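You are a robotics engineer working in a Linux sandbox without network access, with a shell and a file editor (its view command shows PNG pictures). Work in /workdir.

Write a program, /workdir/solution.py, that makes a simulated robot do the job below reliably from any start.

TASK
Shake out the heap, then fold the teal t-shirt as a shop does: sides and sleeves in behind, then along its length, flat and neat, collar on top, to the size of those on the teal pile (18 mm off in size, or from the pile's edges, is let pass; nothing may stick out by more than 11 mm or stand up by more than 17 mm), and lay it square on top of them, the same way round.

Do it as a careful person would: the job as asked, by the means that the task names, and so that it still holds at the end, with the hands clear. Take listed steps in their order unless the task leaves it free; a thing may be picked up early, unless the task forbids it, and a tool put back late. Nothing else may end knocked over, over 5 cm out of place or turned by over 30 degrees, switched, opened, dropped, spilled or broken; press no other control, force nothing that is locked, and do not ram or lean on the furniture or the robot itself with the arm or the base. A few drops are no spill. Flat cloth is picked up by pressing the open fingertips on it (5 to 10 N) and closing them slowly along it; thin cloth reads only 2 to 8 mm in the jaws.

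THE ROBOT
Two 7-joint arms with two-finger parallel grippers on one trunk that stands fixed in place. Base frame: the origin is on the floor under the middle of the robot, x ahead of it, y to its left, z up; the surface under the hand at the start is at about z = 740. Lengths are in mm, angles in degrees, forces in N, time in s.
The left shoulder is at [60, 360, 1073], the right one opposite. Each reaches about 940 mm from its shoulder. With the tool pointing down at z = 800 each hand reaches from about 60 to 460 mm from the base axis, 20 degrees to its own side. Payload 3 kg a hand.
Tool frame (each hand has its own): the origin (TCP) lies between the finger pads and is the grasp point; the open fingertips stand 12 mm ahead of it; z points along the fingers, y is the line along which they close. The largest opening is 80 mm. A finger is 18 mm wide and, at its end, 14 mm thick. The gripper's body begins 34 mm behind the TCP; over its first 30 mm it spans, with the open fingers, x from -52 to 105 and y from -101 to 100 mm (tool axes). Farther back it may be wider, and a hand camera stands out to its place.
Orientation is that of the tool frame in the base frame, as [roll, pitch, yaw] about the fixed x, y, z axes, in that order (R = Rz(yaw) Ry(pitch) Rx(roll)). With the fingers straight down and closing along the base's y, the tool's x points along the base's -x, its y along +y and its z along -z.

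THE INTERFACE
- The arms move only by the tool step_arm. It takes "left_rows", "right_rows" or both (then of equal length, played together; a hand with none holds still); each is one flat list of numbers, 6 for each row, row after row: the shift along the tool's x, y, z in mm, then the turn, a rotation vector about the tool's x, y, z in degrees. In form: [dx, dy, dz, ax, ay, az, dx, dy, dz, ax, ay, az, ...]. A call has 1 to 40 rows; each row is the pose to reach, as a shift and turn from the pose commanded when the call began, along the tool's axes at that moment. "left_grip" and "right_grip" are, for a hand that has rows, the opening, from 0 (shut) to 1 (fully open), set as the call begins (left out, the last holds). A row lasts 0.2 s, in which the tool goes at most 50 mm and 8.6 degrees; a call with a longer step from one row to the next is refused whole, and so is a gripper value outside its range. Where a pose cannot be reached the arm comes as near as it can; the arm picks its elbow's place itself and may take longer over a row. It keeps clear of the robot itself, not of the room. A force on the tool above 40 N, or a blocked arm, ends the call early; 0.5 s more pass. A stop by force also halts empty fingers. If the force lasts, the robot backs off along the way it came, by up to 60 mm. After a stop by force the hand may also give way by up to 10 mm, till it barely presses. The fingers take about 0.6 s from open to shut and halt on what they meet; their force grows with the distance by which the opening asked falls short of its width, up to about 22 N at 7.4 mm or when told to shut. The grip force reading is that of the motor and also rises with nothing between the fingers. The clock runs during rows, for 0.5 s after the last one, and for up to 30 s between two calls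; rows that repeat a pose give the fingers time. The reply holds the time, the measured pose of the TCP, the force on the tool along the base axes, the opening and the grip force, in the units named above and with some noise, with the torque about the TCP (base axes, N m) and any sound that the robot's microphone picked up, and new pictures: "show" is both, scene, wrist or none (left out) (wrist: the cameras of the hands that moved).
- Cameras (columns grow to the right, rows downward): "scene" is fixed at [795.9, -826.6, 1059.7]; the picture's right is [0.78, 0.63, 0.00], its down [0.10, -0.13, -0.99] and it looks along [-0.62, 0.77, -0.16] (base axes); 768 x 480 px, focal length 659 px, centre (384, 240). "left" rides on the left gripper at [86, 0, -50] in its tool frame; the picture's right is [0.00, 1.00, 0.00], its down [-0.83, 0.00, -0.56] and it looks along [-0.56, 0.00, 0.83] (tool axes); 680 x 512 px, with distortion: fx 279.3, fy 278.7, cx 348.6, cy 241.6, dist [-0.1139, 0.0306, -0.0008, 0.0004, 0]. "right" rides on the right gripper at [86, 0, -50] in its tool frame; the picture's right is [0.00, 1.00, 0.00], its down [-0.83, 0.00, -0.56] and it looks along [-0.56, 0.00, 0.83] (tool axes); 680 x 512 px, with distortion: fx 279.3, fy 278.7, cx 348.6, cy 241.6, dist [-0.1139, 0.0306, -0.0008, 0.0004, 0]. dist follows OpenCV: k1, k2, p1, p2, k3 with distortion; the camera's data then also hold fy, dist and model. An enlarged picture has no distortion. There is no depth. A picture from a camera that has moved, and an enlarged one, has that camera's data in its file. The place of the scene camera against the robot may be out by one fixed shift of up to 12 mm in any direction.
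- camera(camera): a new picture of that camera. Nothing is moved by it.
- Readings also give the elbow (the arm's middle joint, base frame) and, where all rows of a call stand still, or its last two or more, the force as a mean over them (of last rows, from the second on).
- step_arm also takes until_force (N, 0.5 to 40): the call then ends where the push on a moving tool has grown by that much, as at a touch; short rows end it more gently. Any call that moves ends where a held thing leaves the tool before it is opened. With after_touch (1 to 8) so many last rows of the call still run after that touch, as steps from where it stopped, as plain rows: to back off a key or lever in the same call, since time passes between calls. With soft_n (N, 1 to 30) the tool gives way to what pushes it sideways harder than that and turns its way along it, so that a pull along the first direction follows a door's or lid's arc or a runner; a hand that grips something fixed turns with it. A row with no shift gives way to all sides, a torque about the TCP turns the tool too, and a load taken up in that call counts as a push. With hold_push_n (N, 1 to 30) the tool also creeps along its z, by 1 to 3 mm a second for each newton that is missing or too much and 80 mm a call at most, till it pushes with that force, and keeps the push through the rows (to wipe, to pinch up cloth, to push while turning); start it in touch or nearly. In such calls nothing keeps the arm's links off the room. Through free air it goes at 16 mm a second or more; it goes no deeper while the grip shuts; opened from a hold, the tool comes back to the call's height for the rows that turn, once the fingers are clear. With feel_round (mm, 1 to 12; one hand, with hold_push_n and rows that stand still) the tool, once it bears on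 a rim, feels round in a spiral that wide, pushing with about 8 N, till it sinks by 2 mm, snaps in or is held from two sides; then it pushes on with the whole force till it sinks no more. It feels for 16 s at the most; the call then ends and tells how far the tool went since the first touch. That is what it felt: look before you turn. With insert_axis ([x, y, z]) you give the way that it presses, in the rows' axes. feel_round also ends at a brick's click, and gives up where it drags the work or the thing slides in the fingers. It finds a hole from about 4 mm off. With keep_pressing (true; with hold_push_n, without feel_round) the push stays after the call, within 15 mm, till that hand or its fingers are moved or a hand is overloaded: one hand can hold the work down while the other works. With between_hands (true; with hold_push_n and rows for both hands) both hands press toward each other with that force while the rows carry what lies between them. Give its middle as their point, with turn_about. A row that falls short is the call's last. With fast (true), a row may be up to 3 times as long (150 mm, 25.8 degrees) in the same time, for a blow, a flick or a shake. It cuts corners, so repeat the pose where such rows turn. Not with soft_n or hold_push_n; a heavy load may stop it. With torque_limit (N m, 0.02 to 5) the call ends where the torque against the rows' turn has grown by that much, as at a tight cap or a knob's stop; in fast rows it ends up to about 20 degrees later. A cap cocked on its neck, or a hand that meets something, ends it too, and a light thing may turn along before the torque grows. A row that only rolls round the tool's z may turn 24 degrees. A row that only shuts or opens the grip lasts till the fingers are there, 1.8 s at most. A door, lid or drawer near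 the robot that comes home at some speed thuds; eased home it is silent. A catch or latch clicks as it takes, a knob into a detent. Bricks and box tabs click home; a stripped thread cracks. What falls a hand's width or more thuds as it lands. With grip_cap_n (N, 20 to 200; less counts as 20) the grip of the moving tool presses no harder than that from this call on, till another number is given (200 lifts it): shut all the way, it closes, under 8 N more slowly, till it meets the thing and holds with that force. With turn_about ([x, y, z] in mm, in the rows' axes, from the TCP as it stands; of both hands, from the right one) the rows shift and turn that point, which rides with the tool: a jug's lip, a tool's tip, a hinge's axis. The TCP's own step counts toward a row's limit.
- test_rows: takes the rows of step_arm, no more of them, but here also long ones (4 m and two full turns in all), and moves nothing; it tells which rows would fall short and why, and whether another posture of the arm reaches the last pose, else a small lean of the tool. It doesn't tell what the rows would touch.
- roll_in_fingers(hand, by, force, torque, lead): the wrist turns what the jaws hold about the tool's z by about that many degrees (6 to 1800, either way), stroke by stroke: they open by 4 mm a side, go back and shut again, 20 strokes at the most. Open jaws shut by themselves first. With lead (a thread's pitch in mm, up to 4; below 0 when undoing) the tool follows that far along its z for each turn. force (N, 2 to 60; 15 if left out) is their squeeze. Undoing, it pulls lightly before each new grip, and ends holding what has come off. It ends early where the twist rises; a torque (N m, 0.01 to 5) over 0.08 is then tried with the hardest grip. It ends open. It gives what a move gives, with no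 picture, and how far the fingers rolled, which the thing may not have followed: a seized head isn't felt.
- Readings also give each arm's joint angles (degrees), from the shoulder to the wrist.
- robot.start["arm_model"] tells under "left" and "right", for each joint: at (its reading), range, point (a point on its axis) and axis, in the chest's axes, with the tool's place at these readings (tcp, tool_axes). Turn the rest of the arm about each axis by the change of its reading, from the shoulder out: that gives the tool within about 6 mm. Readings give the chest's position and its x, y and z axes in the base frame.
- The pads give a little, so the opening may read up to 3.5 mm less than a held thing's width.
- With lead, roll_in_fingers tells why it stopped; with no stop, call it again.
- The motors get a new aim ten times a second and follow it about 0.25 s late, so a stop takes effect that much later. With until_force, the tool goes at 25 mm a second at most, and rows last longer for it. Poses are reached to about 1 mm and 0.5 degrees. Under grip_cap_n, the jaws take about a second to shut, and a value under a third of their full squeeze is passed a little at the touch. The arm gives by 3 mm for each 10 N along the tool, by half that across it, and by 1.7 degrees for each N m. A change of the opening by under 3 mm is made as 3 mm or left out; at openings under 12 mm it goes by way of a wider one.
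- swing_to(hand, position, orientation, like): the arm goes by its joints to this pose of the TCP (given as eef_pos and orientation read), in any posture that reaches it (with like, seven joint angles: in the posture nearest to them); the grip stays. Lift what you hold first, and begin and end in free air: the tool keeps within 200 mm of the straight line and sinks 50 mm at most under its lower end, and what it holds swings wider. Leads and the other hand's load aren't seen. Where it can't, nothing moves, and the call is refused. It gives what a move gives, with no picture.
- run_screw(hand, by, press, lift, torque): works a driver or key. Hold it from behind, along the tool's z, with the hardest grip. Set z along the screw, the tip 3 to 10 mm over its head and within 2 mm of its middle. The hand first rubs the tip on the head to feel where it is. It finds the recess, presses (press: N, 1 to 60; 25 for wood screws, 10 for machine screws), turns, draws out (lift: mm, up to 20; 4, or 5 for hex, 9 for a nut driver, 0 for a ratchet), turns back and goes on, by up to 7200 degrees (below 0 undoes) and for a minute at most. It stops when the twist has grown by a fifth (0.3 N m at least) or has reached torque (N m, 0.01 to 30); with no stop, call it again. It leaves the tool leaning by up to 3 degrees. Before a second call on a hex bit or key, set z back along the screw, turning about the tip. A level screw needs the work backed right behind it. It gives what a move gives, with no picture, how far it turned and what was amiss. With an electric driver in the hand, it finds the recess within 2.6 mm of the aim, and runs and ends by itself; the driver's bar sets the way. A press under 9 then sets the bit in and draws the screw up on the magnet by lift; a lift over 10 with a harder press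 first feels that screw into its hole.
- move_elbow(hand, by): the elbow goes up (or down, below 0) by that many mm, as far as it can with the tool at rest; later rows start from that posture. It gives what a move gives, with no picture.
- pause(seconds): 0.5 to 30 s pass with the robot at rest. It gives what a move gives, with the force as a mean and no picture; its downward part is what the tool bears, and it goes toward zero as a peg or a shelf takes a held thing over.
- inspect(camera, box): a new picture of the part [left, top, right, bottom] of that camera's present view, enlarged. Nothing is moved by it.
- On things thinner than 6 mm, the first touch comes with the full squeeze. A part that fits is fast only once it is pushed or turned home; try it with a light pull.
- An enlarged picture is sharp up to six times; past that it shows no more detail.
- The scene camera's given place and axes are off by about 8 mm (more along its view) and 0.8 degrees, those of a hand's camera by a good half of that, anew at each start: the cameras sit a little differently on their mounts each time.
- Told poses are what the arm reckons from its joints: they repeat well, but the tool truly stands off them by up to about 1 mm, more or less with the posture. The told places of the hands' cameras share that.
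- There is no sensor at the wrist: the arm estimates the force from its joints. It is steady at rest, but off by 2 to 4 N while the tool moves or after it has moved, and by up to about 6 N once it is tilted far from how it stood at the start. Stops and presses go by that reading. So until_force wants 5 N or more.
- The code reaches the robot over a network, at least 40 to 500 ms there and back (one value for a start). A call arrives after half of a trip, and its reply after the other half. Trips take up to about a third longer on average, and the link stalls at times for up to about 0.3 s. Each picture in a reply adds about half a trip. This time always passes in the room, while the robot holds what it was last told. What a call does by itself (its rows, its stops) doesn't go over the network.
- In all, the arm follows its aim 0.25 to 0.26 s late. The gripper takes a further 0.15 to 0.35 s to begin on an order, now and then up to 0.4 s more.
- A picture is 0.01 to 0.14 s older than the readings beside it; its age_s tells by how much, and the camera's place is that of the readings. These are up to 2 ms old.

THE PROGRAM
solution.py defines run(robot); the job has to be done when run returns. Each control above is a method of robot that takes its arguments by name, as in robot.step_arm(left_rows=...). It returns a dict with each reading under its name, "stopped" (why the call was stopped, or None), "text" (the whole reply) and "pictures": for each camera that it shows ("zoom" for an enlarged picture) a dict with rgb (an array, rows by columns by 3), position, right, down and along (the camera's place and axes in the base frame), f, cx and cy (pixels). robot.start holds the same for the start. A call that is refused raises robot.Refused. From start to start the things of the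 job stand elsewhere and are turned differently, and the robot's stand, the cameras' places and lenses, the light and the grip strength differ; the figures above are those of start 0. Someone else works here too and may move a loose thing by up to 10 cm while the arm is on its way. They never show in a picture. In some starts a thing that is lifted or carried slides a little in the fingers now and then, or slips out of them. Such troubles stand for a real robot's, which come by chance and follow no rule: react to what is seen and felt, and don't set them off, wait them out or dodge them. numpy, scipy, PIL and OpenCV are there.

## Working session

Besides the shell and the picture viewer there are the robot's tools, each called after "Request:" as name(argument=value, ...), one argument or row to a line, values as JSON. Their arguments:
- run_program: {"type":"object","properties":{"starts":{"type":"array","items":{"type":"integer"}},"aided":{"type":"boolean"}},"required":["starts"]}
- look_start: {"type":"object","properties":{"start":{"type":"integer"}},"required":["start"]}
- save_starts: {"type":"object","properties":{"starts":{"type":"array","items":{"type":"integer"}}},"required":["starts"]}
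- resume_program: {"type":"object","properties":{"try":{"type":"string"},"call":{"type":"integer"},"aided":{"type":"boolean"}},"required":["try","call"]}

Start 0 reads:
time: 0.0
left_eef_pos: [482.7, -46.6, 1033.8]
left_orientation: [179.9, 0.2, 179.8]
left_force: [0.0, 0.0, 0.0]
left_torque: [0.0, 0.0, 0.0]
left_gripper_width: 80.0
left_grasp_force: 0.0
left_joint angles: [32.6, 8.7, 11.8, 113.3, -2.4, 58.1, 45.3]
left_elbow: [158.0, 277.1, 1373.1]
right_eef_pos: [334.2, -511.1, 1060.4]
right_orientation: [-180.0, 0.0, -179.9]
right_force: [0.0, 0.0, 0.0]
right_torque: [0.0, 0.0, 0.0]
right_gripper_width: 80.0
right_grasp_force: 0.1
right_joint angles: [-29.6, -43.3, 0.7, 159.0, 0.5, 64.3, -29.4]
right_elbow: [-75.9, -282.1, 1359.0]
chest position: [0.1, -0.1, 1073.0]
chest axes: [[1.0, 0.0004, 0.0], [-0.0004, 1.0, 0.0], [0.0, 0.0, 1.0]]
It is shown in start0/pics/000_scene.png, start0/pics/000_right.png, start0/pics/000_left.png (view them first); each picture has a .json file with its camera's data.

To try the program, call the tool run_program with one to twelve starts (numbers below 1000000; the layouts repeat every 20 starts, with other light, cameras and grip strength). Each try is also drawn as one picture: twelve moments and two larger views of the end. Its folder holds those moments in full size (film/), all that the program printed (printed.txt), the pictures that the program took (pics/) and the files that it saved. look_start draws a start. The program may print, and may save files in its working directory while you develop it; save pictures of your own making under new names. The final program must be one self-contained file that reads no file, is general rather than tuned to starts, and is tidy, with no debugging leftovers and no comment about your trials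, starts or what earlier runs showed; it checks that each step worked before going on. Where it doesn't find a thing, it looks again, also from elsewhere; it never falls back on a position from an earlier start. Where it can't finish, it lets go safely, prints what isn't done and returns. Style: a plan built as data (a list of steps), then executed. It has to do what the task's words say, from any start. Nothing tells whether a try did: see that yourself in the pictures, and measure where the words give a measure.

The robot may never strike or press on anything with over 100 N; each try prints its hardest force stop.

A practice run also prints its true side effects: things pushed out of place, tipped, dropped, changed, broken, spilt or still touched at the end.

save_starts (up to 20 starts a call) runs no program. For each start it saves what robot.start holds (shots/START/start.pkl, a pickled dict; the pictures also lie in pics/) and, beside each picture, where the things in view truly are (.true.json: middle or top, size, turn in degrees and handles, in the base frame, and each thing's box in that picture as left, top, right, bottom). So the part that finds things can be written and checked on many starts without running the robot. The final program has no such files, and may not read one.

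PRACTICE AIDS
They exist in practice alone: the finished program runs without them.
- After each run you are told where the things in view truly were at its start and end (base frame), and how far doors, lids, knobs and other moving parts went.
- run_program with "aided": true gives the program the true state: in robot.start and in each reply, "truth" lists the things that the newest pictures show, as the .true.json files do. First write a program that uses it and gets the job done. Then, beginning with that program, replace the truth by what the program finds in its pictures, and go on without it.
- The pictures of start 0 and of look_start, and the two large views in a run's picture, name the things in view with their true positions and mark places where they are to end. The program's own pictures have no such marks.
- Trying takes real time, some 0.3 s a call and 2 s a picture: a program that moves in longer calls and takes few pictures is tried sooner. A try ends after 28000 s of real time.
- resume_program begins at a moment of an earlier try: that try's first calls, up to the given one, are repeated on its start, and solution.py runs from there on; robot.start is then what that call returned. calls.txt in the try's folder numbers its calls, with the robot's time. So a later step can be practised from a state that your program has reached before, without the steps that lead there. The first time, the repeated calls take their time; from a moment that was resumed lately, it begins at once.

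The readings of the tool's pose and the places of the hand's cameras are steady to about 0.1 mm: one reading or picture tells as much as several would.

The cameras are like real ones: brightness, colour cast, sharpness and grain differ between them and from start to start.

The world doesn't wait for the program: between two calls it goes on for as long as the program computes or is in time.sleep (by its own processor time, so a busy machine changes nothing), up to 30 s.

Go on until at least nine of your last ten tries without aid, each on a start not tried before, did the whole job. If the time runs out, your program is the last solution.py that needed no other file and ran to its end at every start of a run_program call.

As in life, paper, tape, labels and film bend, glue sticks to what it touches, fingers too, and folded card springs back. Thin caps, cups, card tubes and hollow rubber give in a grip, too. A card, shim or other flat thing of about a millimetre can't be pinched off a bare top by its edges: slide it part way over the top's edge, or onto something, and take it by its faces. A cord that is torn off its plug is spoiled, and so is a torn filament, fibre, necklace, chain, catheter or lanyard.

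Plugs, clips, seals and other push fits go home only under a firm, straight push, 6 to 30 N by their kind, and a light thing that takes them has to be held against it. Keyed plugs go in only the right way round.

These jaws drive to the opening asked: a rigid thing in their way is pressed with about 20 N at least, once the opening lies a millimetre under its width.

```bash
cd /workdir; ls -laR . | head -50; cat start0/pics/*.json; nproc; free -g; python3 -c "import numpy, scipy, cv2, PIL; print(numpy.__version__, scipy.__version__, cv2.__version__, PIL.__version__)"; python3 --version; pip list 2>/dev/null
```

```text
.:
total 16
drwxr-xr-x  4 agent agent 4096 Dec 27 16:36 .
drwxr-xr-x 22 root  root  4096 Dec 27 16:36 ..
drwxr-xr-x  2 agent agent 4096 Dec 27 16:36 pics
drwxr-xr-x  3 agent agent 4096 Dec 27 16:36 start0

./pics:
total 8
drwxr-xr-x 2 agent agent 4096 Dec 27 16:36 .
drwxr-xr-x 4 agent agent 4096 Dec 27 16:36 ..

./start0:
total 12
drwxr-xr-x 3 agent agent 4096 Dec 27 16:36 .
drwxr-xr-x 4 agent agent 4096 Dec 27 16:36 ..
drwxr-xr-x 2 agent agent 4096 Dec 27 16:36 pics

./start0/pics:
total 1224
drwxr-xr-x 2 agent agent   4096 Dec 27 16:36 .
drwxr-xr-x 3 agent agent   4096 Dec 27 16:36 ..
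-rw-r--r-- 1 agent agent    273 Jan  1  1970 000_left.json
-rw-r--r-- 1 agent agent 360548 Jan  1  1970 000_left.png
-rw-r--r-- 1 agent agent    273 Jan  1  1970 000_right.json
-rw-r--r-- 1 agent agent 486662 Jan  1  1970 000_right.png
-rw-r--r-- 1 agent agent    195 Jan  1  1970 000_scene.json
-rw-r--r-- 1 agent agent 378460 Jan  1  1970 000_scene.png
{"position": [395.5, -46.6, 1083.0], "right": [0.0045, 1.0, 0.0012], "down": [0.8237, -0.0044, 0.5669], "along": [0.5669, -0.0015, -0.8237], "f": 279.3, "cx": 348.6, "cy": 241.6, "fy": 278.7, "dist": [-0.1139, 0.0306, -0.0008, 0.0004, 0], "model": "radial", "age_s": 0.104}{"position": [248.1, -511.5, 1110.7], "right": [-0.0007, 1.0, -0.0009], "down": [0.826, 0.0012, 0.5635], "along": [0.5635, -0.0003, -0.826], "f": 279.3, "cx": 348.6, "cy": 241.6, "fy": 278.7, "dist": [-0.1139, 0.0306, -0.0008, 0.0004, 0], "model": "radial", "age_s": 0.104}{"position": [795.9, -826.6, 1059.7], "right": [0.7804, 0.6253, 0.0], "down": [0.1009, -0.126, -0.9869], "along": [-0.6171, 0.7702, -0.1614], "f": 659.4, "cx": 384.0, "cy": 240.0, "age_s": 0.098}2
               total        used        free      shared  buff/cache   available
Mem:               3           0           3           0           0           3
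Swap:              0           0           0
2.3.5 1.16.1 4.12.0 12.3.0
Python 3.13.15
```

View /workdir/start0/pics/000_scene.png

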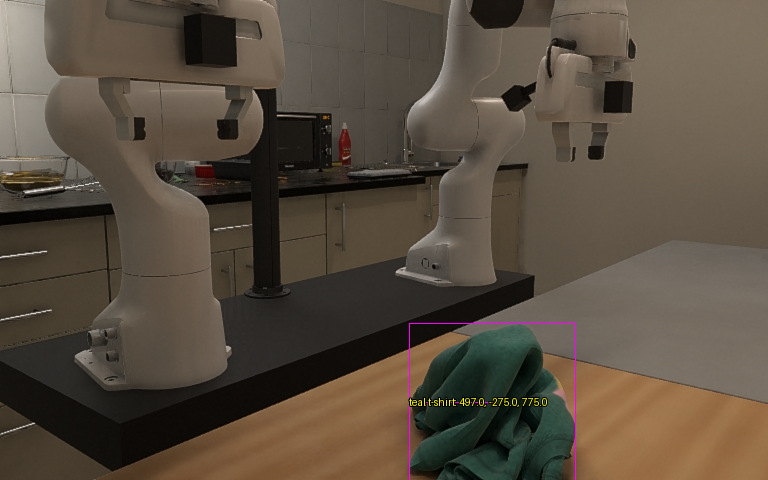

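View /workdir/start0/pics/000_left.png

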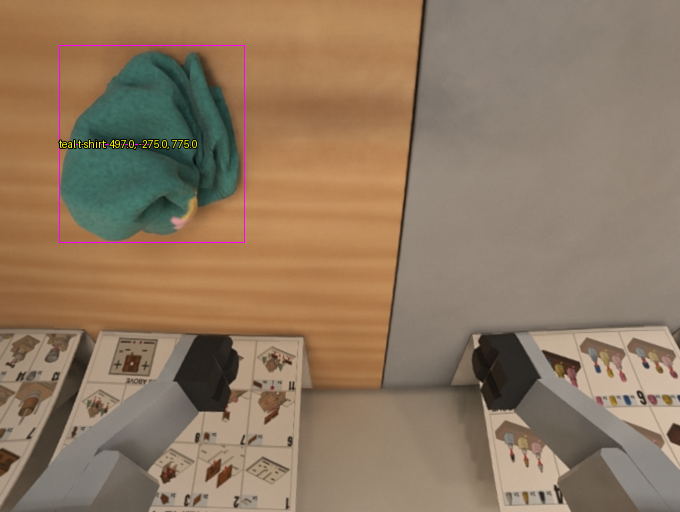

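View /workdir/start0/pics/000_right.png

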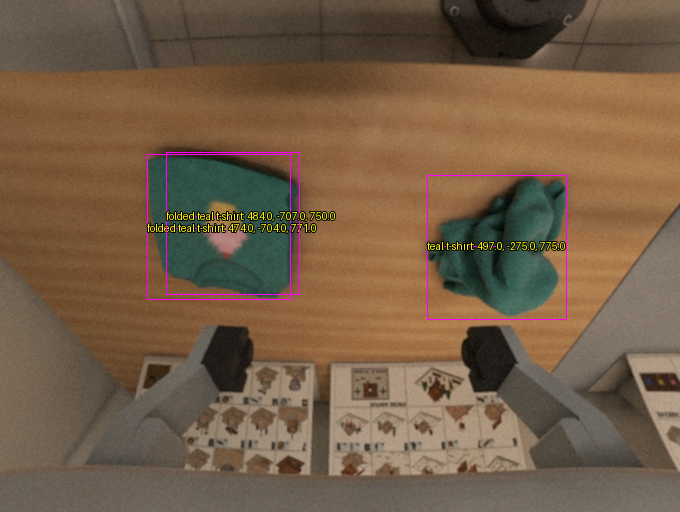

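Request:
save_starts(
  starts=[0,1,2,3,4,5,6,7,8,9,10,11,12,13,14,15,16,17,18,19],
)

```text
shots/0: start.pkl, pics/000_scene.true.json, pics/000_right.true.json, pics/000_left.true.json
shots/1: start.pkl, pics/000_scene.true.json, pics/000_right.true.json, pics/000_left.true.json
shots/2: start.pkl, pics/000_scene.true.json, pics/000_right.true.json, pics/000_left.true.json
shots/3: start.pkl, pics/000_scene.true.json, pics/000_right.true.json, pics/000_left.true.json
shots/4: start.pkl, pics/000_scene.true.json, pics/000_right.true.json, pics/000_left.true.json
shots/5: start.pkl, pics/000_scene.true.json, pics/000_right.true.json, pics/000_left.true.json
shots/6: start.pkl, pics/000_scene.true.json, pics/000_right.true.json, pics/000_left.true.json
shots/7: start.pkl, pics/000_scene.true.json, pics/000_right.true.json, pics/000_left.true.json
shots/8: start.pkl, pics/000_scene.true.json, pics/000_right.true.json, pics/000_left.true.json
shots/9: start.pkl, pics/000_scene.true.json, pics/000_right.true.json, pics/000_left.true.json
shots/10: start.pkl, pics/000_scene.true.json, pics/000_right.true.json, pics/000_left.true.json
shots/11: start.pkl, pics/000_scene.true.json, pics/000_right.true.json, pics/000_left.true.json
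shots/12: start.pkl, pics/000_scene.true.json, pics/000_right.true.json, pics/000_left.true.json
shots/13: start.pkl, pics/000_scene.true.json, pics/000_right.true.json, pics/000_left.true.json
shots/14: start.pkl, pics/000_scene.true.json, pics/000_right.true.json, pics/000_left.true.json
shots/15: start.pkl, pics/000_scene.true.json, pics/000_right.true.json, pics/000_left.true.json
shots/16: start.pkl, pics/000_scene.true.json, pics/000_right.true.json, pics/000_left.true.json
shots/17: start.pkl, pics/000_scene.true.json, pics/000_right.true.json, pics/000_left.true.json
shots/18: start.pkl, pics/000_scene.true.json, pics/000_right.true.json, pics/000_left.true.json
shots/19: start.pkl, pics/000_scene.true.json, pics/000_right.true.json, pics/000_left.true.json
```

Request:
look_start(
  start=1,
)

```text
time: 0.0
left_eef_pos: [405.6, -60.9, 1109.7]
left_orientation: [180.0, 0.0, 180.0]
left_force: [0.0, 0.0, 0.0]
left_torque: [0.0, 0.0, 0.0]
left_gripper_width: 80.0
left_grasp_force: 0.1
left_joint angles: [44.1, -2.0, 6.5, 115.1, 0.2, 66.9, 50.4]
left_elbow: [104.0, 304.0, 1392.0]
right_eef_pos: [336.1, -507.1, 1103.0]
right_orientation: [-180.0, 0.0, 180.0]
right_force: [0.0, 0.0, 0.0]
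right_torque: [0.0, 0.0, 0.0]
right_gripper_width: 80.0
right_grasp_force: 0.0
right_joint angles: [-26.7, -45.1, -1.2, 153.7, -0.9, 71.4, -27.2]
right_elbow: [-88.9, -287.0, 1354.0]
chest position: [-0.1, 0.0, 1073.0]
chest axes: [[1.0, 0.0004, 0.0], [-0.0004, 1.0, 0.0], [0.0, 0.0, 1.0]]
pictures: runs/002_start1/pics/000_scene.png, runs/002_start1/pics/000_right.png, runs/002_start1/pics/000_left.png
```

```bash
cd /workdir; ls shots/0 shots/0/pics; cat shots/0/pics/*.true.json; python3 -c "
import pickle, pprint
d=pickle.load(open('shots/0/start.pkl','rb'))
for k,v in d.items():
    if k=='pictures':
        for c,p in v.items(): print(c,{a:(b if a!='rgb' else b.shape) for a,b in p.items()})
    else: print(k, repr(v))
"
for i in $(seq 0 19); do echo "== $i"; python3 - <<EOF
import json,pickle
seen={}
for c in ['scene','right','left']:
    t=json.load(open('shots/$i/pics/000_%s.true.json'%c))
    for th in (t if isinstance(t,list) else t.get('things',[])):
        th=dict(th); th.pop('box',None)
        seen[json.dumps(th)]=1
for s in seen: print(s)
d=pickle.load(open('shots/$i/start.pkl','rb'))
print(d['left_eef_pos'],d['right_eef_pos'],d['pictures']['scene']['position'])
EOF
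done
```

```text
shots/0:
pics
start.pkl

shots/0/pics:
000_left.json
000_left.png
000_left.true.json
000_right.json
000_right.png
000_right.true.json
000_scene.json
000_scene.png
000_scene.true.json
{"time_s": 0.0, "things": [{"name": "teal t-shirt", "centre": [497.0, -275.0, 775.0], "corners": [[389.0, -207.0, 744.0], [469.0, -375.0, 746.0], [595.0, -340.0, 750.0], [535.0, -190.0, 750.0]], "top_z": 868.0, "own_corners": [[416.0, -270.0, 742.0], [492.0, -252.0, 741.0], [514.0, -373.0, 741.0], [436.0, -202.0, 743.0]], "lies_open": 0.17, "neck": [588.0, -328.0, 741.0], "box": [59, 45, 244, 242]}, {"name": "folded teal t-shirt", "centre": [474.0, -704.0, 771.0], "size": [215.0, 244.0, 21.0], "yaw": -102.0, "tilt": 0, "foot_top_z": [761.0, 781.0]}, {"name": "folded teal t-shirt", "centre": [484.0, -707.0, 750.0], "size": [215.0, 244.0, 21.0], "yaw": -105.0, "tilt": 0, "foot_top_z": [738.0, 762.0]}]}{"time_s": 0.0, "things": [{"name": "teal t-shirt", "centre": [497.0, -275.0, 775.0], "corners": [[389.0, -207.0, 744.0], [469.0, -375.0, 746.0], [595.0, -340.0, 750.0], [535.0, -190.0, 750.0]], "top_z": 868.0, "own_corners": [[416.0, -270.0, 742.0], [492.0, -252.0, 741.0], [514.0, -373.0, 741.0], [436.0, -202.0, 743.0]], "lies_open": 0.17, "neck": [588.0, -328.0, 741.0], "box": [427, 175, 566, 319]}, {"name": "folded teal t-shirt", "centre": [474.0, -704.0, 771.0], "size": [215.0, 244.0, 21.0], "yaw": -102.0, "tilt": 0, "foot_top_z": [761.0, 781.0], "box": [147, 154, 290, 299]}, {"name": "folded teal t-shirt", "centre": [484.0, -707.0, 750.0], "size": [215.0, 244.0, 21.0], "yaw": -105.0, "tilt": 0, "foot_top_z": [738.0, 762.0], "box": [166, 152, 299, 294]}]}{"time_s": 0.0, "things": [{"name": "teal t-shirt", "centre": [497.0, -275.0, 775.0], "corners": [[389.0, -207.0, 744.0],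 [469.0, -375.0, 746.0], [595.0, -340.0, 750.0], [535.0, -190.0, 750.0]], "top_z": 868.0, "own_corners": [[416.0, -270.0, 742.0], [492.0, -252.0, 741.0], [514.0, -373.0, 741.0], [436.0, -202.0, 743.0]], "lies_open": 0.17, "neck": [588.0, -328.0, 741.0], "box": [409, 323, 575, 480]}, {"name": "folded teal t-shirt", "centre": [474.0, -704.0, 771.0], "size": [215.0, 244.0, 21.0], "yaw": -102.0, "tilt": 0, "foot_top_z": [761.0, 781.0]}, {"name": "folded teal t-shirt", "centre": [484.0, -707.0, 750.0], "size": [215.0, 244.0, 21.0], "yaw": -105.0, "tilt": 0, "foot_top_z": [738.0, 762.0]}]}stopped None
text 'time: 0.0\nleft_eef_pos: [482.7, -46.6, 1033.8]\nleft_orientation: [179.9, 0.2, 179.8]\nleft_force: [0.0, 0.0, 0.0]\nleft_torque: [0.0, 0.0, 0.0]\nleft_gripper_width: 80.0\nleft_grasp_force: 0.0\nleft_joint angles: [32.6, 8.7, 11.8, 113.3, -2.4, 58.1, 45.3]\nleft_elbow: [158.0, 277.1, 1373.1]\nright_eef_pos: [334.2, -511.1, 1060.4]\nright_orientation: [-180.0, 0.0, -179.9]\nright_force: [0.0, 0.0, 0.0]\nright_torque: [0.0, 0.0, 0.0]\nright_gripper_width: 80.0\nright_grasp_force: 0.1\nright_joint angles: [-29.6, -43.3, 0.7, 159.0, 0.5, 64.3, -29.4]\nright_elbow: [-75.9, -282.1, 1359.0]\nchest position: [0.1, -0.1, 1073.0]\nchest axes: [[1.0, 0.0004, 0.0], [-0.0004, 1.0, 0.0], [0.0, 0.0, 1.0]]'
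time 0.0
left_eef_pos [482.7, -46.6, 1033.8]
left_orientation [179.9, 0.2, 179.8]
left_force [0.0, 0.0, 0.0]
left_torque [0.0, 0.0, 0.0]
left_gripper_width 80.0
left_grasp_force 0.0
left_joint angles [32.6, 8.7, 11.8, 113.3, -2.4, 58.1, 45.3]
left_elbow [158.0, 277.1, 1373.1]
right_eef_pos [334.2, -511.1, 1060.4]
right_orientation [-180.0, 0.0, -179.9]
right_force [0.0, 0.0, 0.0]
right_torque [0.0, 0.0, 0.0]
right_gripper_width 80.0
right_grasp_force 0.1
right_joint angles [-29.6, -43.3, 0.7, 159.0, 0.5, 64.3, -29.4]
right_elbow [-75.9, -282.1, 1359.0]
chest position [0.1, -0.1, 1073.0]
chest axes [[1.0, 0.0004, 0.0], [-0.0004, 1.0, 0.0], [0.0, 0.0, 1.0]]
scene {'position': array([ 795.9, -826.6, 1059.7]), 'right': array([0.7804, 0.6253, 0.    ]), 'down': array([ 0.1009, -0.126 , -0.9869]), 'along': array([-0.6171,  0.7702, -0.1614]), 'f': 659.4, 'cx': 384.0, 'cy': 240.0, 'age_s': 0.098, 'rgb': (480, 768, 3)}
right {'position': array([ 248.1, -511.5, 1110.7]), 'right': array([-7.e-04,  1.e+00, -9.e-04]), 'down': array([0.826 , 0.0012, 0.5635]), 'along': array([ 5.635e-01, -3.000e-04, -8.260e-01]), 'f': 279.3, 'cx': 348.6, 'cy': 241.6, 'fy': 278.7, 'dist': array([-0.1139,  0.0306, -0.0008,  0.0004,  0.    ]), 'model': 'radial', 'age_s': 0.104, 'rgb': (512, 680, 3)}
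left {'position': array([ 395.5,  -46.6, 1083. ]), 'right': array([0.0045, 1.    , 0.0012]), 'down': array([ 0.8237, -0.0044,  0.5669]), 'along': array([ 0.5669, -0.0015, -0.8237]), 'f': 279.3, 'cx': 348.6, 'cy': 241.6, 'fy': 278.7, 'dist': array([-0.1139,  0.0306, -0.0008,  0.0004,  0.    ]), 'model': 'radial', 'age_s': 0.104, 'rgb': (512, 680, 3)}
arm_model {'left': {'at': [32.65, 8.72, 11.79, 113.29, -2.36, 58.11, 45.3], 'range': [[-164.0, 164.0], [-99.0, 99.0], [-164.0, 164.0], [6.0, 174.0], [-164.0, 164.0], [-33.0, 179.0], [-209.0, 119.0]], 'point': [[60.0, 360.0, 0.0], [60.0, 360.0, 0.0], [100.3, 334.2, 312.3], [158.5, 276.9, 300.1], [420.2, 15.7, 167.7], [420.2, 15.7, 167.7], [482.2, -46.9, 60.8]], 'axis': [[0.0, 0.0, -1.0], [0.5395, 0.842, 0.0], [-0.1277, 0.0818, -0.9884], [0.6982, 0.7153, -0.031], [-0.5966, 0.6051, 0.5272], [0.7139, 0.7003, 0.004], [-0.0038, -0.0019, 1.0]], 'slides': [False, False, False, False, False, False, False], 'tcp': [482.6, -46.8, -39.2], 'tool_axes': [[-1.0, 0.0044, -0.0038], [0.0044, 1.0, 0.0019], [0.0038, 0.0019, -1.0]]}, 'right': {'at': [-29.63, -43.34, 0.67, 159.02, 0.49, 64.32, -29.4], 'range': [[-164.0, 164.0], [-99.0, 99.0], [-164.0, 164.0], [6.0, 174.0], [-164.0, 164.0], [-33.0, 179.0], [-209.0, 119.0]], 'point': [[60.0, -360.0, 0.0], [60.0, -360.0, 0.0], [-128.5, -252.8, 229.8], [-75.9, -281.6, 286.4], [257.2, -468.2, 194.4], [257.2, -468.2, 194.4], [333.9, -511.3, 87.4]], 'axis': [[0.0, 0.0, 1.0], [0.4944, 0.8692, 0.0], [-0.5966, 0.3394, 0.7272], [0.487, 0.8734, -0.0081], [0.7854, -0.4419, -0.4334], [0.4902, 0.8716, -0.0003], [-0.0002, -0.0002, -1.0]], 'slides': [False, False, False, False, False, False, False], 'tcp': [333.9, -511.4, -12.6], 'tool_axes': [[-1.0, -0.0008, 0.0002], [-0.0008, 1.0, -0.0002], [-0.0002, -0.0002, -1.0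]]}}
== 0
{"name": "teal t-shirt", "centre": [497.0, -275.0, 775.0], "corners": [[389.0, -207.0, 744.0], [469.0, -375.0, 746.0], [595.0, -340.0, 750.0], [535.0, -190.0, 750.0]], "top_z": 868.0, "own_corners": [[416.0, -270.0, 742.0], [492.0, -252.0, 741.0], [514.0, -373.0, 741.0], [436.0, -202.0, 743.0]], "lies_open": 0.17, "neck": [588.0, -328.0, 741.0]}
{"name": "folded teal t-shirt", "centre": [474.0, -704.0, 771.0], "size": [215.0, 244.0, 21.0], "yaw": -102.0, "tilt": 0, "foot_top_z": [761.0, 781.0]}
{"name": "folded teal t-shirt", "centre": [484.0, -707.0, 750.0], "size": [215.0, 244.0, 21.0], "yaw": -105.0, "tilt": 0, "foot_top_z": [738.0, 762.0]}
[482.7, -46.6, 1033.8] [334.2, -511.1, 1060.4] [ 795.9 -826.6 1059.7]
== 1
{"name": "teal t-shirt", "centre": [480.0, -295.0, 775.0], "corners": [[382.0, -229.0, 750.0], [441.0, -380.0, 750.0], [588.0, -362.0, 744.0], [507.0, -195.0, 746.0]], "top_z": 867.0, "own_corners": [[560.0, -299.0, 742.0], [484.0, -318.0, 741.0], [462.0, -197.0, 741.0], [540.0, -368.0, 743.0]], "lies_open": 0.17, "neck": [388.0, -242.0, 741.0]}
{"name": "folded teal t-shirt", "centre": [455.0, -744.0, 771.0], "size": [215.0, 244.0, 21.0], "yaw": -90.0, "tilt": 0, "foot_top_z": [761.0, 781.0]}
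{"name": "folded teal t-shirt", "centre": [464.0, -740.0, 750.0], "size": [215.0, 244.0, 21.0], "yaw": -92.0, "tilt": 0, "foot_top_z": [738.0, 762.0]}
[405.6, -60.9, 1109.7] [336.1, -507.1, 1103.0] [ 758.7 -822.2 1188. ]
== 2
{"name": "teal t-shirt", "centre": [480.0, -295.0, 775.0], "corners": [[382.0, -229.0, 750.0], [441.0, -380.0, 750.0], [588.0, -362.0, 744.0], [507.0, -195.0, 746.0]], "top_z": 867.0, "own_corners": [[560.0, -299.0, 742.0], [484.0, -318.0, 741.0], [462.0, -197.0, 741.0], [540.0, -368.0, 743.0]], "lies_open": 0.17, "neck": [388.0, -242.0, 741.0]}
{"name": "folded teal t-shirt", "centre": [498.0, -617.0, 771.0], "size": [215.0, 244.0, 21.0], "yaw": -68.0, "tilt": 0, "foot_top_z": [761.0, 781.0]}
{"name": "folded teal t-shirt", "centre": [506.0, -607.0, 750.0], "size": [215.0, 244.0, 21.0], "yaw": -70.0, "tilt": 0, "foot_top_z": [738.0, 762.0]}
[565.3, -27.5, 1008.7] [314.3, -419.4, 1090.2] [ 793.4 -752.1 1178.8]
== 3
{"name": "teal t-shirt", "centre": [480.0, -295.0, 775.0], "corners": [[382.0, -229.0, 750.0], [441.0, -380.0, 750.0], [588.0, -362.0, 744.0], [507.0, -195.0, 746.0]], "top_z": 867.0, "own_corners": [[560.0, -299.0, 742.0], [484.0, -318.0, 741.0], [462.0, -197.0, 741.0], [540.0, -368.0, 743.0]], "lies_open": 0.17, "neck": [388.0, -242.0, 741.0]}
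{"name": "folded teal t-shirt", "centre": [455.0, -730.0, 771.0], "size": [215.0, 244.0, 21.0], "yaw": -115.0, "tilt": 0, "foot_top_z": [761.0, 781.0]}
{"name": "folded teal t-shirt", "centre": [465.0, -725.0, 750.0], "size": [215.0, 244.0, 21.0], "yaw": -118.0, "tilt": 0, "foot_top_z": [738.0, 762.0]}
[409.1, -35.2, 1046.5] [402.3, -538.7, 1029.5] [ 858.6 -774.1 1074.6]
== 4
{"name": "teal t-shirt", "centre": [480.0, -295.0, 775.0], "corners": [[382.0, -229.0, 750.0], [441.0, -380.0, 750.0], [588.0, -362.0, 744.0], [507.0, -195.0, 746.0]], "top_z": 867.0, "own_corners": [[560.0, -299.0, 742.0], [484.0, -318.0, 741.0], [462.0, -197.0, 741.0], [540.0, -368.0, 743.0]], "lies_open": 0.17, "neck": [388.0, -242.0, 741.0]}
{"name": "folded teal t-shirt", "centre": [529.0, -652.0, 771.0], "size": [215.0, 244.0, 21.0], "yaw": -72.0, "tilt": 0, "foot_top_z": [761.0, 781.0]}
{"name": "folded teal t-shirt", "centre": [538.0, -639.0, 750.0], "size": [215.0, 244.0, 21.0], "yaw": -75.0, "tilt": 0, "foot_top_z": [738.0, 762.0]}
[408.9, -36.6, 1090.7] [382.6, -448.3, 1037.4] [ 767.7 -781.5 1070.8]
== 5
{"name": "teal t-shirt", "centre": [480.0, -295.0, 775.0], "corners": [[382.0, -229.0, 750.0], [441.0, -380.0, 750.0], [588.0, -362.0, 744.0], [507.0, -195.0, 746.0]], "top_z": 867.0, "own_corners": [[560.0, -299.0, 742.0], [484.0, -318.0, 741.0], [462.0, -197.0, 741.0], [540.0, -368.0, 743.0]], "lies_open": 0.17, "neck": [388.0, -242.0, 741.0]}
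{"name": "folded teal t-shirt", "centre": [523.0, -676.0, 771.0], "size": [215.0, 244.0, 21.0], "yaw": -83.0, "tilt": 0, "foot_top_z": [761.0, 781.0]}
{"name": "folded teal t-shirt", "centre": [535.0, -666.0, 750.0], "size": [215.0, 244.0, 21.0], "yaw": -86.0, "tilt": 0, "foot_top_z": [738.0, 762.0]}
[407.9, -44.5, 1112.1] [385.4, -550.0, 1029.0] [ 703.3  291.7 1228.2]
== 6
{"name": "teal t-shirt", "centre": [497.0, -275.0, 775.0], "corners": [[389.0, -207.0, 744.0], [469.0, -375.0, 746.0], [595.0, -340.0, 750.0], [535.0, -190.0, 750.0]], "top_z": 868.0, "own_corners": [[416.0, -270.0, 742.0], [492.0, -252.0, 741.0], [514.0, -373.0, 741.0], [436.0, -202.0, 743.0]], "lies_open": 0.17, "neck": [588.0, -328.0, 741.0]}
{"name": "folded teal t-shirt", "centre": [564.0, -666.0, 771.0], "size": [215.0, 244.0, 21.0], "yaw": -86.0, "tilt": 0, "foot_top_z": [761.0, 781.0]}
{"name": "folded teal t-shirt", "centre": [575.0, -658.0, 750.0], "size": [215.0, 244.0, 21.0], "yaw": -88.0, "tilt": 0, "foot_top_z": [738.0, 762.0]}
[406.3, -59.8, 1072.4] [364.8, -563.7, 1067.1] [ 891.1  166.2 1086.8]
== 7
{"name": "teal t-shirt", "centre": [480.0, -295.0, 775.0], "corners": [[382.0, -229.0, 750.0], [441.0, -380.0, 750.0], [588.0, -362.0, 744.0], [507.0, -195.0, 746.0]], "top_z": 867.0, "own_corners": [[560.0, -299.0, 742.0], [484.0, -318.0, 741.0], [462.0, -197.0, 741.0], [540.0, -368.0, 743.0]], "lies_open": 0.17, "neck": [388.0, -242.0, 741.0]}
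{"name": "folded teal t-shirt", "centre": [489.0, -641.0, 771.0], "size": [215.0, 244.0, 21.0], "yaw": -90.0, "tilt": 0, "foot_top_z": [761.0, 781.0]}
{"name": "folded teal t-shirt", "centre": [498.0, -637.0, 750.0], "size": [215.0, 244.0, 21.0], "yaw": -93.0, "tilt": 0, "foot_top_z": [738.0, 762.0]}
[408.8, -39.5, 1090.3] [375.1, -557.3, 1014.9] [ 856.7  218.4 1100.1]
== 8
{"name": "teal t-shirt", "centre": [497.0, -275.0, 775.0], "corners": [[389.0, -207.0, 744.0], [469.0, -375.0, 746.0], [595.0, -340.0, 750.0], [535.0, -190.0, 750.0]], "top_z": 868.0, "own_corners": [[416.0, -270.0, 742.0], [492.0, -252.0, 741.0], [514.0, -373.0, 741.0], [436.0, -202.0, 743.0]], "lies_open": 0.17, "neck": [588.0, -328.0, 741.0]}
{"name": "folded teal t-shirt", "centre": [520.0, -689.0, 771.0], "size": [215.0, 244.0, 21.0], "yaw": -111.0, "tilt": 0, "foot_top_z": [761.0, 781.0]}
{"name": "folded teal t-shirt", "centre": [530.0, -686.0, 750.0], "size": [215.0, 244.0, 21.0], "yaw": -113.0, "tilt": 0, "foot_top_z": [738.0, 762.0]}
[607.8, -44.1, 1092.8] [373.5, -453.6, 1050.1] [ 909.1 -763.8 1164.6]
== 9
{"name": "teal t-shirt", "centre": [497.0, -275.0, 775.0], "corners": [[389.0, -207.0, 744.0], [469.0, -375.0, 746.0], [595.0, -340.0, 750.0], [535.0, -190.0, 750.0]], "top_z": 868.0, "own_corners": [[416.0, -270.0, 742.0], [492.0, -252.0, 741.0], [514.0, -373.0, 741.0], [436.0, -202.0, 743.0]], "lies_open": 0.17, "neck": [588.0, -328.0, 741.0]}
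[480.6, -66.1, 1025.0] [396.0, -432.2, 1110.4] [ 165.9 -846.8 1157.3]
== 10
{"name": "teal t-shirt", "centre": [497.0, -275.0, 775.0], "corners": [[389.0, -207.0, 744.0], [469.0, -375.0, 746.0], [595.0, -340.0, 750.0], [535.0, -190.0, 750.0]], "top_z": 868.0, "own_corners": [[416.0, -270.0, 742.0], [492.0, -252.0, 741.0], [514.0, -373.0, 741.0], [436.0, -202.0, 743.0]], "lies_open": 0.17, "neck": [588.0, -328.0, 741.0]}
{"name": "folded teal t-shirt", "centre": [480.0, -622.0, 771.0], "size": [215.0, 244.0, 21.0], "yaw": -99.0, "tilt": 0, "foot_top_z": [761.0, 781.0]}
{"name": "folded teal t-shirt", "centre": [489.0, -626.0, 750.0], "size": [215.0, 244.0, 21.0], "yaw": -101.0, "tilt": 0, "foot_top_z": [738.0, 762.0]}
[578.1, -111.3, 1025.6] [369.9, -469.3, 1114.6] [ -56.3 -686.4 1208.8]
== 11
{"name": "teal t-shirt", "centre": [480.0, -295.0, 775.0], "corners": [[382.0, -229.0, 750.0], [441.0, -380.0, 750.0], [588.0, -362.0, 744.0], [507.0, -195.0, 746.0]], "top_z": 867.0, "own_corners": [[560.0, -299.0, 742.0], [484.0, -318.0, 741.0], [462.0, -197.0, 741.0], [540.0, -368.0, 743.0]], "lies_open": 0.17, "neck": [388.0, -242.0, 741.0]}
{"name": "folded teal t-shirt", "centre": [481.0, -679.0, 771.0], "size": [215.0, 244.0, 21.0], "yaw": -108.0, "tilt": 0, "foot_top_z": [761.0, 781.0]}
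{"name": "folded teal t-shirt", "centre": [491.0, -678.0, 750.0], "size": [215.0, 244.0, 21.0], "yaw": -111.0, "tilt": 0, "foot_top_z": [738.0, 762.0]}
[483.9, -32.1, 1007.2] [301.9, -455.8, 1093.9] [ -26.7 -790.6 1093.9]
== 12
{"name": "teal t-shirt", "centre": [480.0, -295.0, 775.0], "corners": [[382.0, -229.0, 750.0], [441.0, -380.0, 750.0], [588.0, -362.0, 744.0], [507.0, -195.0, 746.0]], "top_z": 867.0, "own_corners": [[560.0, -299.0, 742.0], [484.0, -318.0, 741.0], [462.0, -197.0, 741.0], [540.0, -368.0, 743.0]], "lies_open": 0.17, "neck": [388.0, -242.0, 741.0]}
{"name": "folded teal t-shirt", "centre": [494.0, -637.0, 771.0], "size": [215.0, 244.0, 21.0], "yaw": -104.0, "tilt": 0, "foot_top_z": [761.0, 781.0]}
{"name": "folded teal t-shirt", "centre": [504.0, -639.0, 750.0], "size": [215.0, 244.0, 21.0], "yaw": -107.0, "tilt": 0, "foot_top_z": [738.0, 762.0]}
[407.2, -49.9, 1091.6] [374.8, -431.7, 1083.7] [ 592.7 -863.7 1046.6]
== 13
{"name": "teal t-shirt", "centre": [497.0, -275.0, 775.0], "corners": [[389.0, -207.0, 744.0], [469.0, -375.0, 746.0], [595.0, -340.0, 750.0], [535.0, -190.0, 750.0]], "top_z": 868.0, "own_corners": [[416.0, -270.0, 742.0], [492.0, -252.0, 741.0], [514.0, -373.0, 741.0], [436.0, -202.0, 743.0]], "lies_open": 0.17, "neck": [588.0, -328.0, 741.0]}
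{"name": "folded teal t-shirt", "centre": [451.0, -687.0, 771.0], "size": [215.0, 244.0, 21.0], "yaw": -100.0, "tilt": 0, "foot_top_z": [761.0, 781.0]}
{"name": "folded teal t-shirt", "centre": [460.0, -691.0, 750.0], "size": [215.0, 244.0, 21.0], "yaw": -103.0, "tilt": 0, "foot_top_z": [738.0, 762.0]}
[408.9, -38.3, 1109.6] [327.1, -494.8, 1108.1] [ 744.7  328.2 1106.3]
== 14
{"name": "teal t-shirt", "centre": [497.0, -275.0, 775.0], "corners": [[389.0, -207.0, 744.0], [469.0, -375.0, 746.0], [595.0, -340.0, 750.0], [535.0, -190.0, 750.0]], "top_z": 868.0, "own_corners": [[416.0, -270.0, 742.0], [492.0, -252.0, 741.0], [514.0, -373.0, 741.0], [436.0, -202.0, 743.0]], "lies_open": 0.17, "neck": [588.0, -328.0, 741.0]}
{"name": "folded teal t-shirt", "centre": [538.0, -676.0, 771.0], "size": [215.0, 244.0, 21.0], "yaw": -97.0, "tilt": 0, "foot_top_z": [761.0, 781.0]}
{"name": "folded teal t-shirt", "centre": [547.0, -679.0, 750.0], "size": [215.0, 244.0, 21.0], "yaw": -99.0, "tilt": 0, "foot_top_z": [738.0, 762.0]}
[575.3, -6.6, 1070.5] [428.6, -516.9, 1018.3] [ -64.  -769.7 1191.8]
== 15
{"name": "teal t-shirt", "centre": [480.0, -295.0, 775.0], "corners": [[382.0, -229.0, 750.0], [441.0, -380.0, 750.0], [588.0, -362.0, 744.0], [507.0, -195.0, 746.0]], "top_z": 867.0, "own_corners": [[560.0, -299.0, 742.0], [484.0, -318.0, 741.0], [462.0, -197.0, 741.0], [540.0, -368.0, 743.0]], "lies_open": 0.17, "neck": [388.0, -242.0, 741.0]}
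{"name": "folded teal t-shirt", "centre": [547.0, -708.0, 771.0], "size": [215.0, 244.0, 21.0], "yaw": -69.0, "tilt": 0, "foot_top_z": [761.0, 781.0]}
{"name": "folded teal t-shirt", "centre": [556.0, -697.0, 750.0], "size": [215.0, 244.0, 21.0], "yaw": -71.0, "tilt": 0, "foot_top_z": [738.0, 762.0]}
[484.4, -28.3, 1084.9] [430.9, -538.4, 1063.7] [ -75.6 -850.6 1074.8]
== 16
{"name": "teal t-shirt", "centre": [480.0, -295.0, 775.0], "corners": [[382.0, -229.0, 750.0], [441.0, -380.0, 750.0], [588.0, -362.0, 744.0], [507.0, -195.0, 746.0]], "top_z": 867.0, "own_corners": [[560.0, -299.0, 742.0], [484.0, -318.0, 741.0], [462.0, -197.0, 741.0], [540.0, -368.0, 743.0]], "lies_open": 0.17, "neck": [388.0, -242.0, 741.0]}
{"name": "folded teal t-shirt", "centre": [550.0, -722.0, 771.0], "size": [215.0, 244.0, 21.0], "yaw": -62.0, "tilt": 0, "foot_top_z": [761.0, 781.0]}
{"name": "folded teal t-shirt", "centre": [556.0, -713.0, 750.0], "size": [215.0, 244.0, 21.0], "yaw": -65.0, "tilt": 0, "foot_top_z": [738.0, 762.0]}
[483.8, -34.6, 1058.7] [436.1, -525.0, 1025.2] [ 881.6  204.3 1100.7]
== 17
{"name": "teal t-shirt", "centre": [497.0, -275.0, 775.0], "corners": [[389.0, -207.0, 744.0], [469.0, -375.0, 746.0], [595.0, -340.0, 750.0], [535.0, -190.0, 750.0]], "top_z": 868.0, "own_corners": [[416.0, -270.0, 742.0], [492.0, -252.0, 741.0], [514.0, -373.0, 741.0], [436.0, -202.0, 743.0]], "lies_open": 0.17, "neck": [588.0, -328.0, 741.0]}
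{"name": "folded teal t-shirt", "centre": [559.0, -667.0, 771.0], "size": [215.0, 244.0, 21.0], "yaw": -67.0, "tilt": 0, "foot_top_z": [761.0, 781.0]}
{"name": "folded teal t-shirt", "centre": [567.0, -657.0, 750.0], "size": [215.0, 244.0, 21.0], "yaw": -70.0, "tilt": 0, "foot_top_z": [738.0, 762.0]}
[484.7, -23.1, 1031.4] [390.4, -546.3, 1014.7] [ 728.6 -870.9 1186. ]
== 18
{"name": "teal t-shirt", "centre": [497.0, -275.0, 775.0], "corners": [[389.0, -207.0, 744.0], [469.0, -375.0, 746.0], [595.0, -340.0, 750.0], [535.0, -190.0, 750.0]], "top_z": 868.0, "own_corners": [[416.0, -270.0, 742.0], [492.0, -252.0, 741.0], [514.0, -373.0, 741.0], [436.0, -202.0, 743.0]], "lies_open": 0.17, "neck": [588.0, -328.0, 741.0]}
{"name": "folded teal t-shirt", "centre": [528.0, -654.0, 771.0], "size": [215.0, 244.0, 21.0], "yaw": -59.0, "tilt": 0, "foot_top_z": [761.0, 781.0]}
{"name": "folded teal t-shirt", "centre": [534.0, -646.0, 750.0], "size": [215.0, 244.0, 21.0], "yaw": -61.0, "tilt": 0, "foot_top_z": [738.0, 762.0]}
[484.1, -26.4, 1072.1] [373.1, -558.7, 1016.3] [ 755.5 -862.1 1236.8]
== 19
{"name": "teal t-shirt", "centre": [480.0, -295.0, 775.0], "corners": [[382.0, -229.0, 750.0], [441.0, -380.0, 750.0], [588.0, -362.0, 744.0], [507.0, -195.0, 746.0]], "top_z": 867.0, "own_corners": [[560.0, -299.0, 742.0], [484.0, -318.0, 741.0], [462.0, -197.0, 741.0], [540.0, -368.0, 743.0]], "lies_open": 0.17, "neck": [388.0, -242.0, 741.0]}
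{"name": "folded teal t-shirt", "centre": [574.0, -725.0, 771.0], "size": [215.0, 244.0, 21.0], "yaw": -101.0, "tilt": 0, "foot_top_z": [761.0, 781.0]}
{"name": "folded teal t-shirt", "centre": [584.0, -728.0, 750.0], "size": [215.0, 244.0, 21.0], "yaw": -103.0, "tilt": 0, "foot_top_z": [738.0, 762.0]}
[478.6, -77.9, 1038.7] [432.8, -459.7, 1050.7] [  36.3 -789.4 1184.6]
```

```bash
cd /workdir; mkdir -p tmp; python3 - <<EOF
import pickle, numpy as np, cv2
for name,rng in (('a',range(0,10)),('b',range(10,20))):
    rows=[]
    for i in rng:
        d=pickle.load(open(f'shots/{i}/start.pkl','rb'))
        ims=[cv2.resize(d['pictures'][c]['rgb'],(340,256),interpolation=cv2.INTER_AREA) for c in ('scene','right','left')]
        r=np.hstack(ims); cv2.putText(r,str(i),(5,25),0,0.9,(255,255,0),2); rows.append(r)
    im=np.hstack([np.vstack(rows[:5]),np.vstack(rows[5:])])
    cv2.imwrite(f'tmp/starts_{name}.png',im[...,::-1])
EOF
```

```text
(no output)
```

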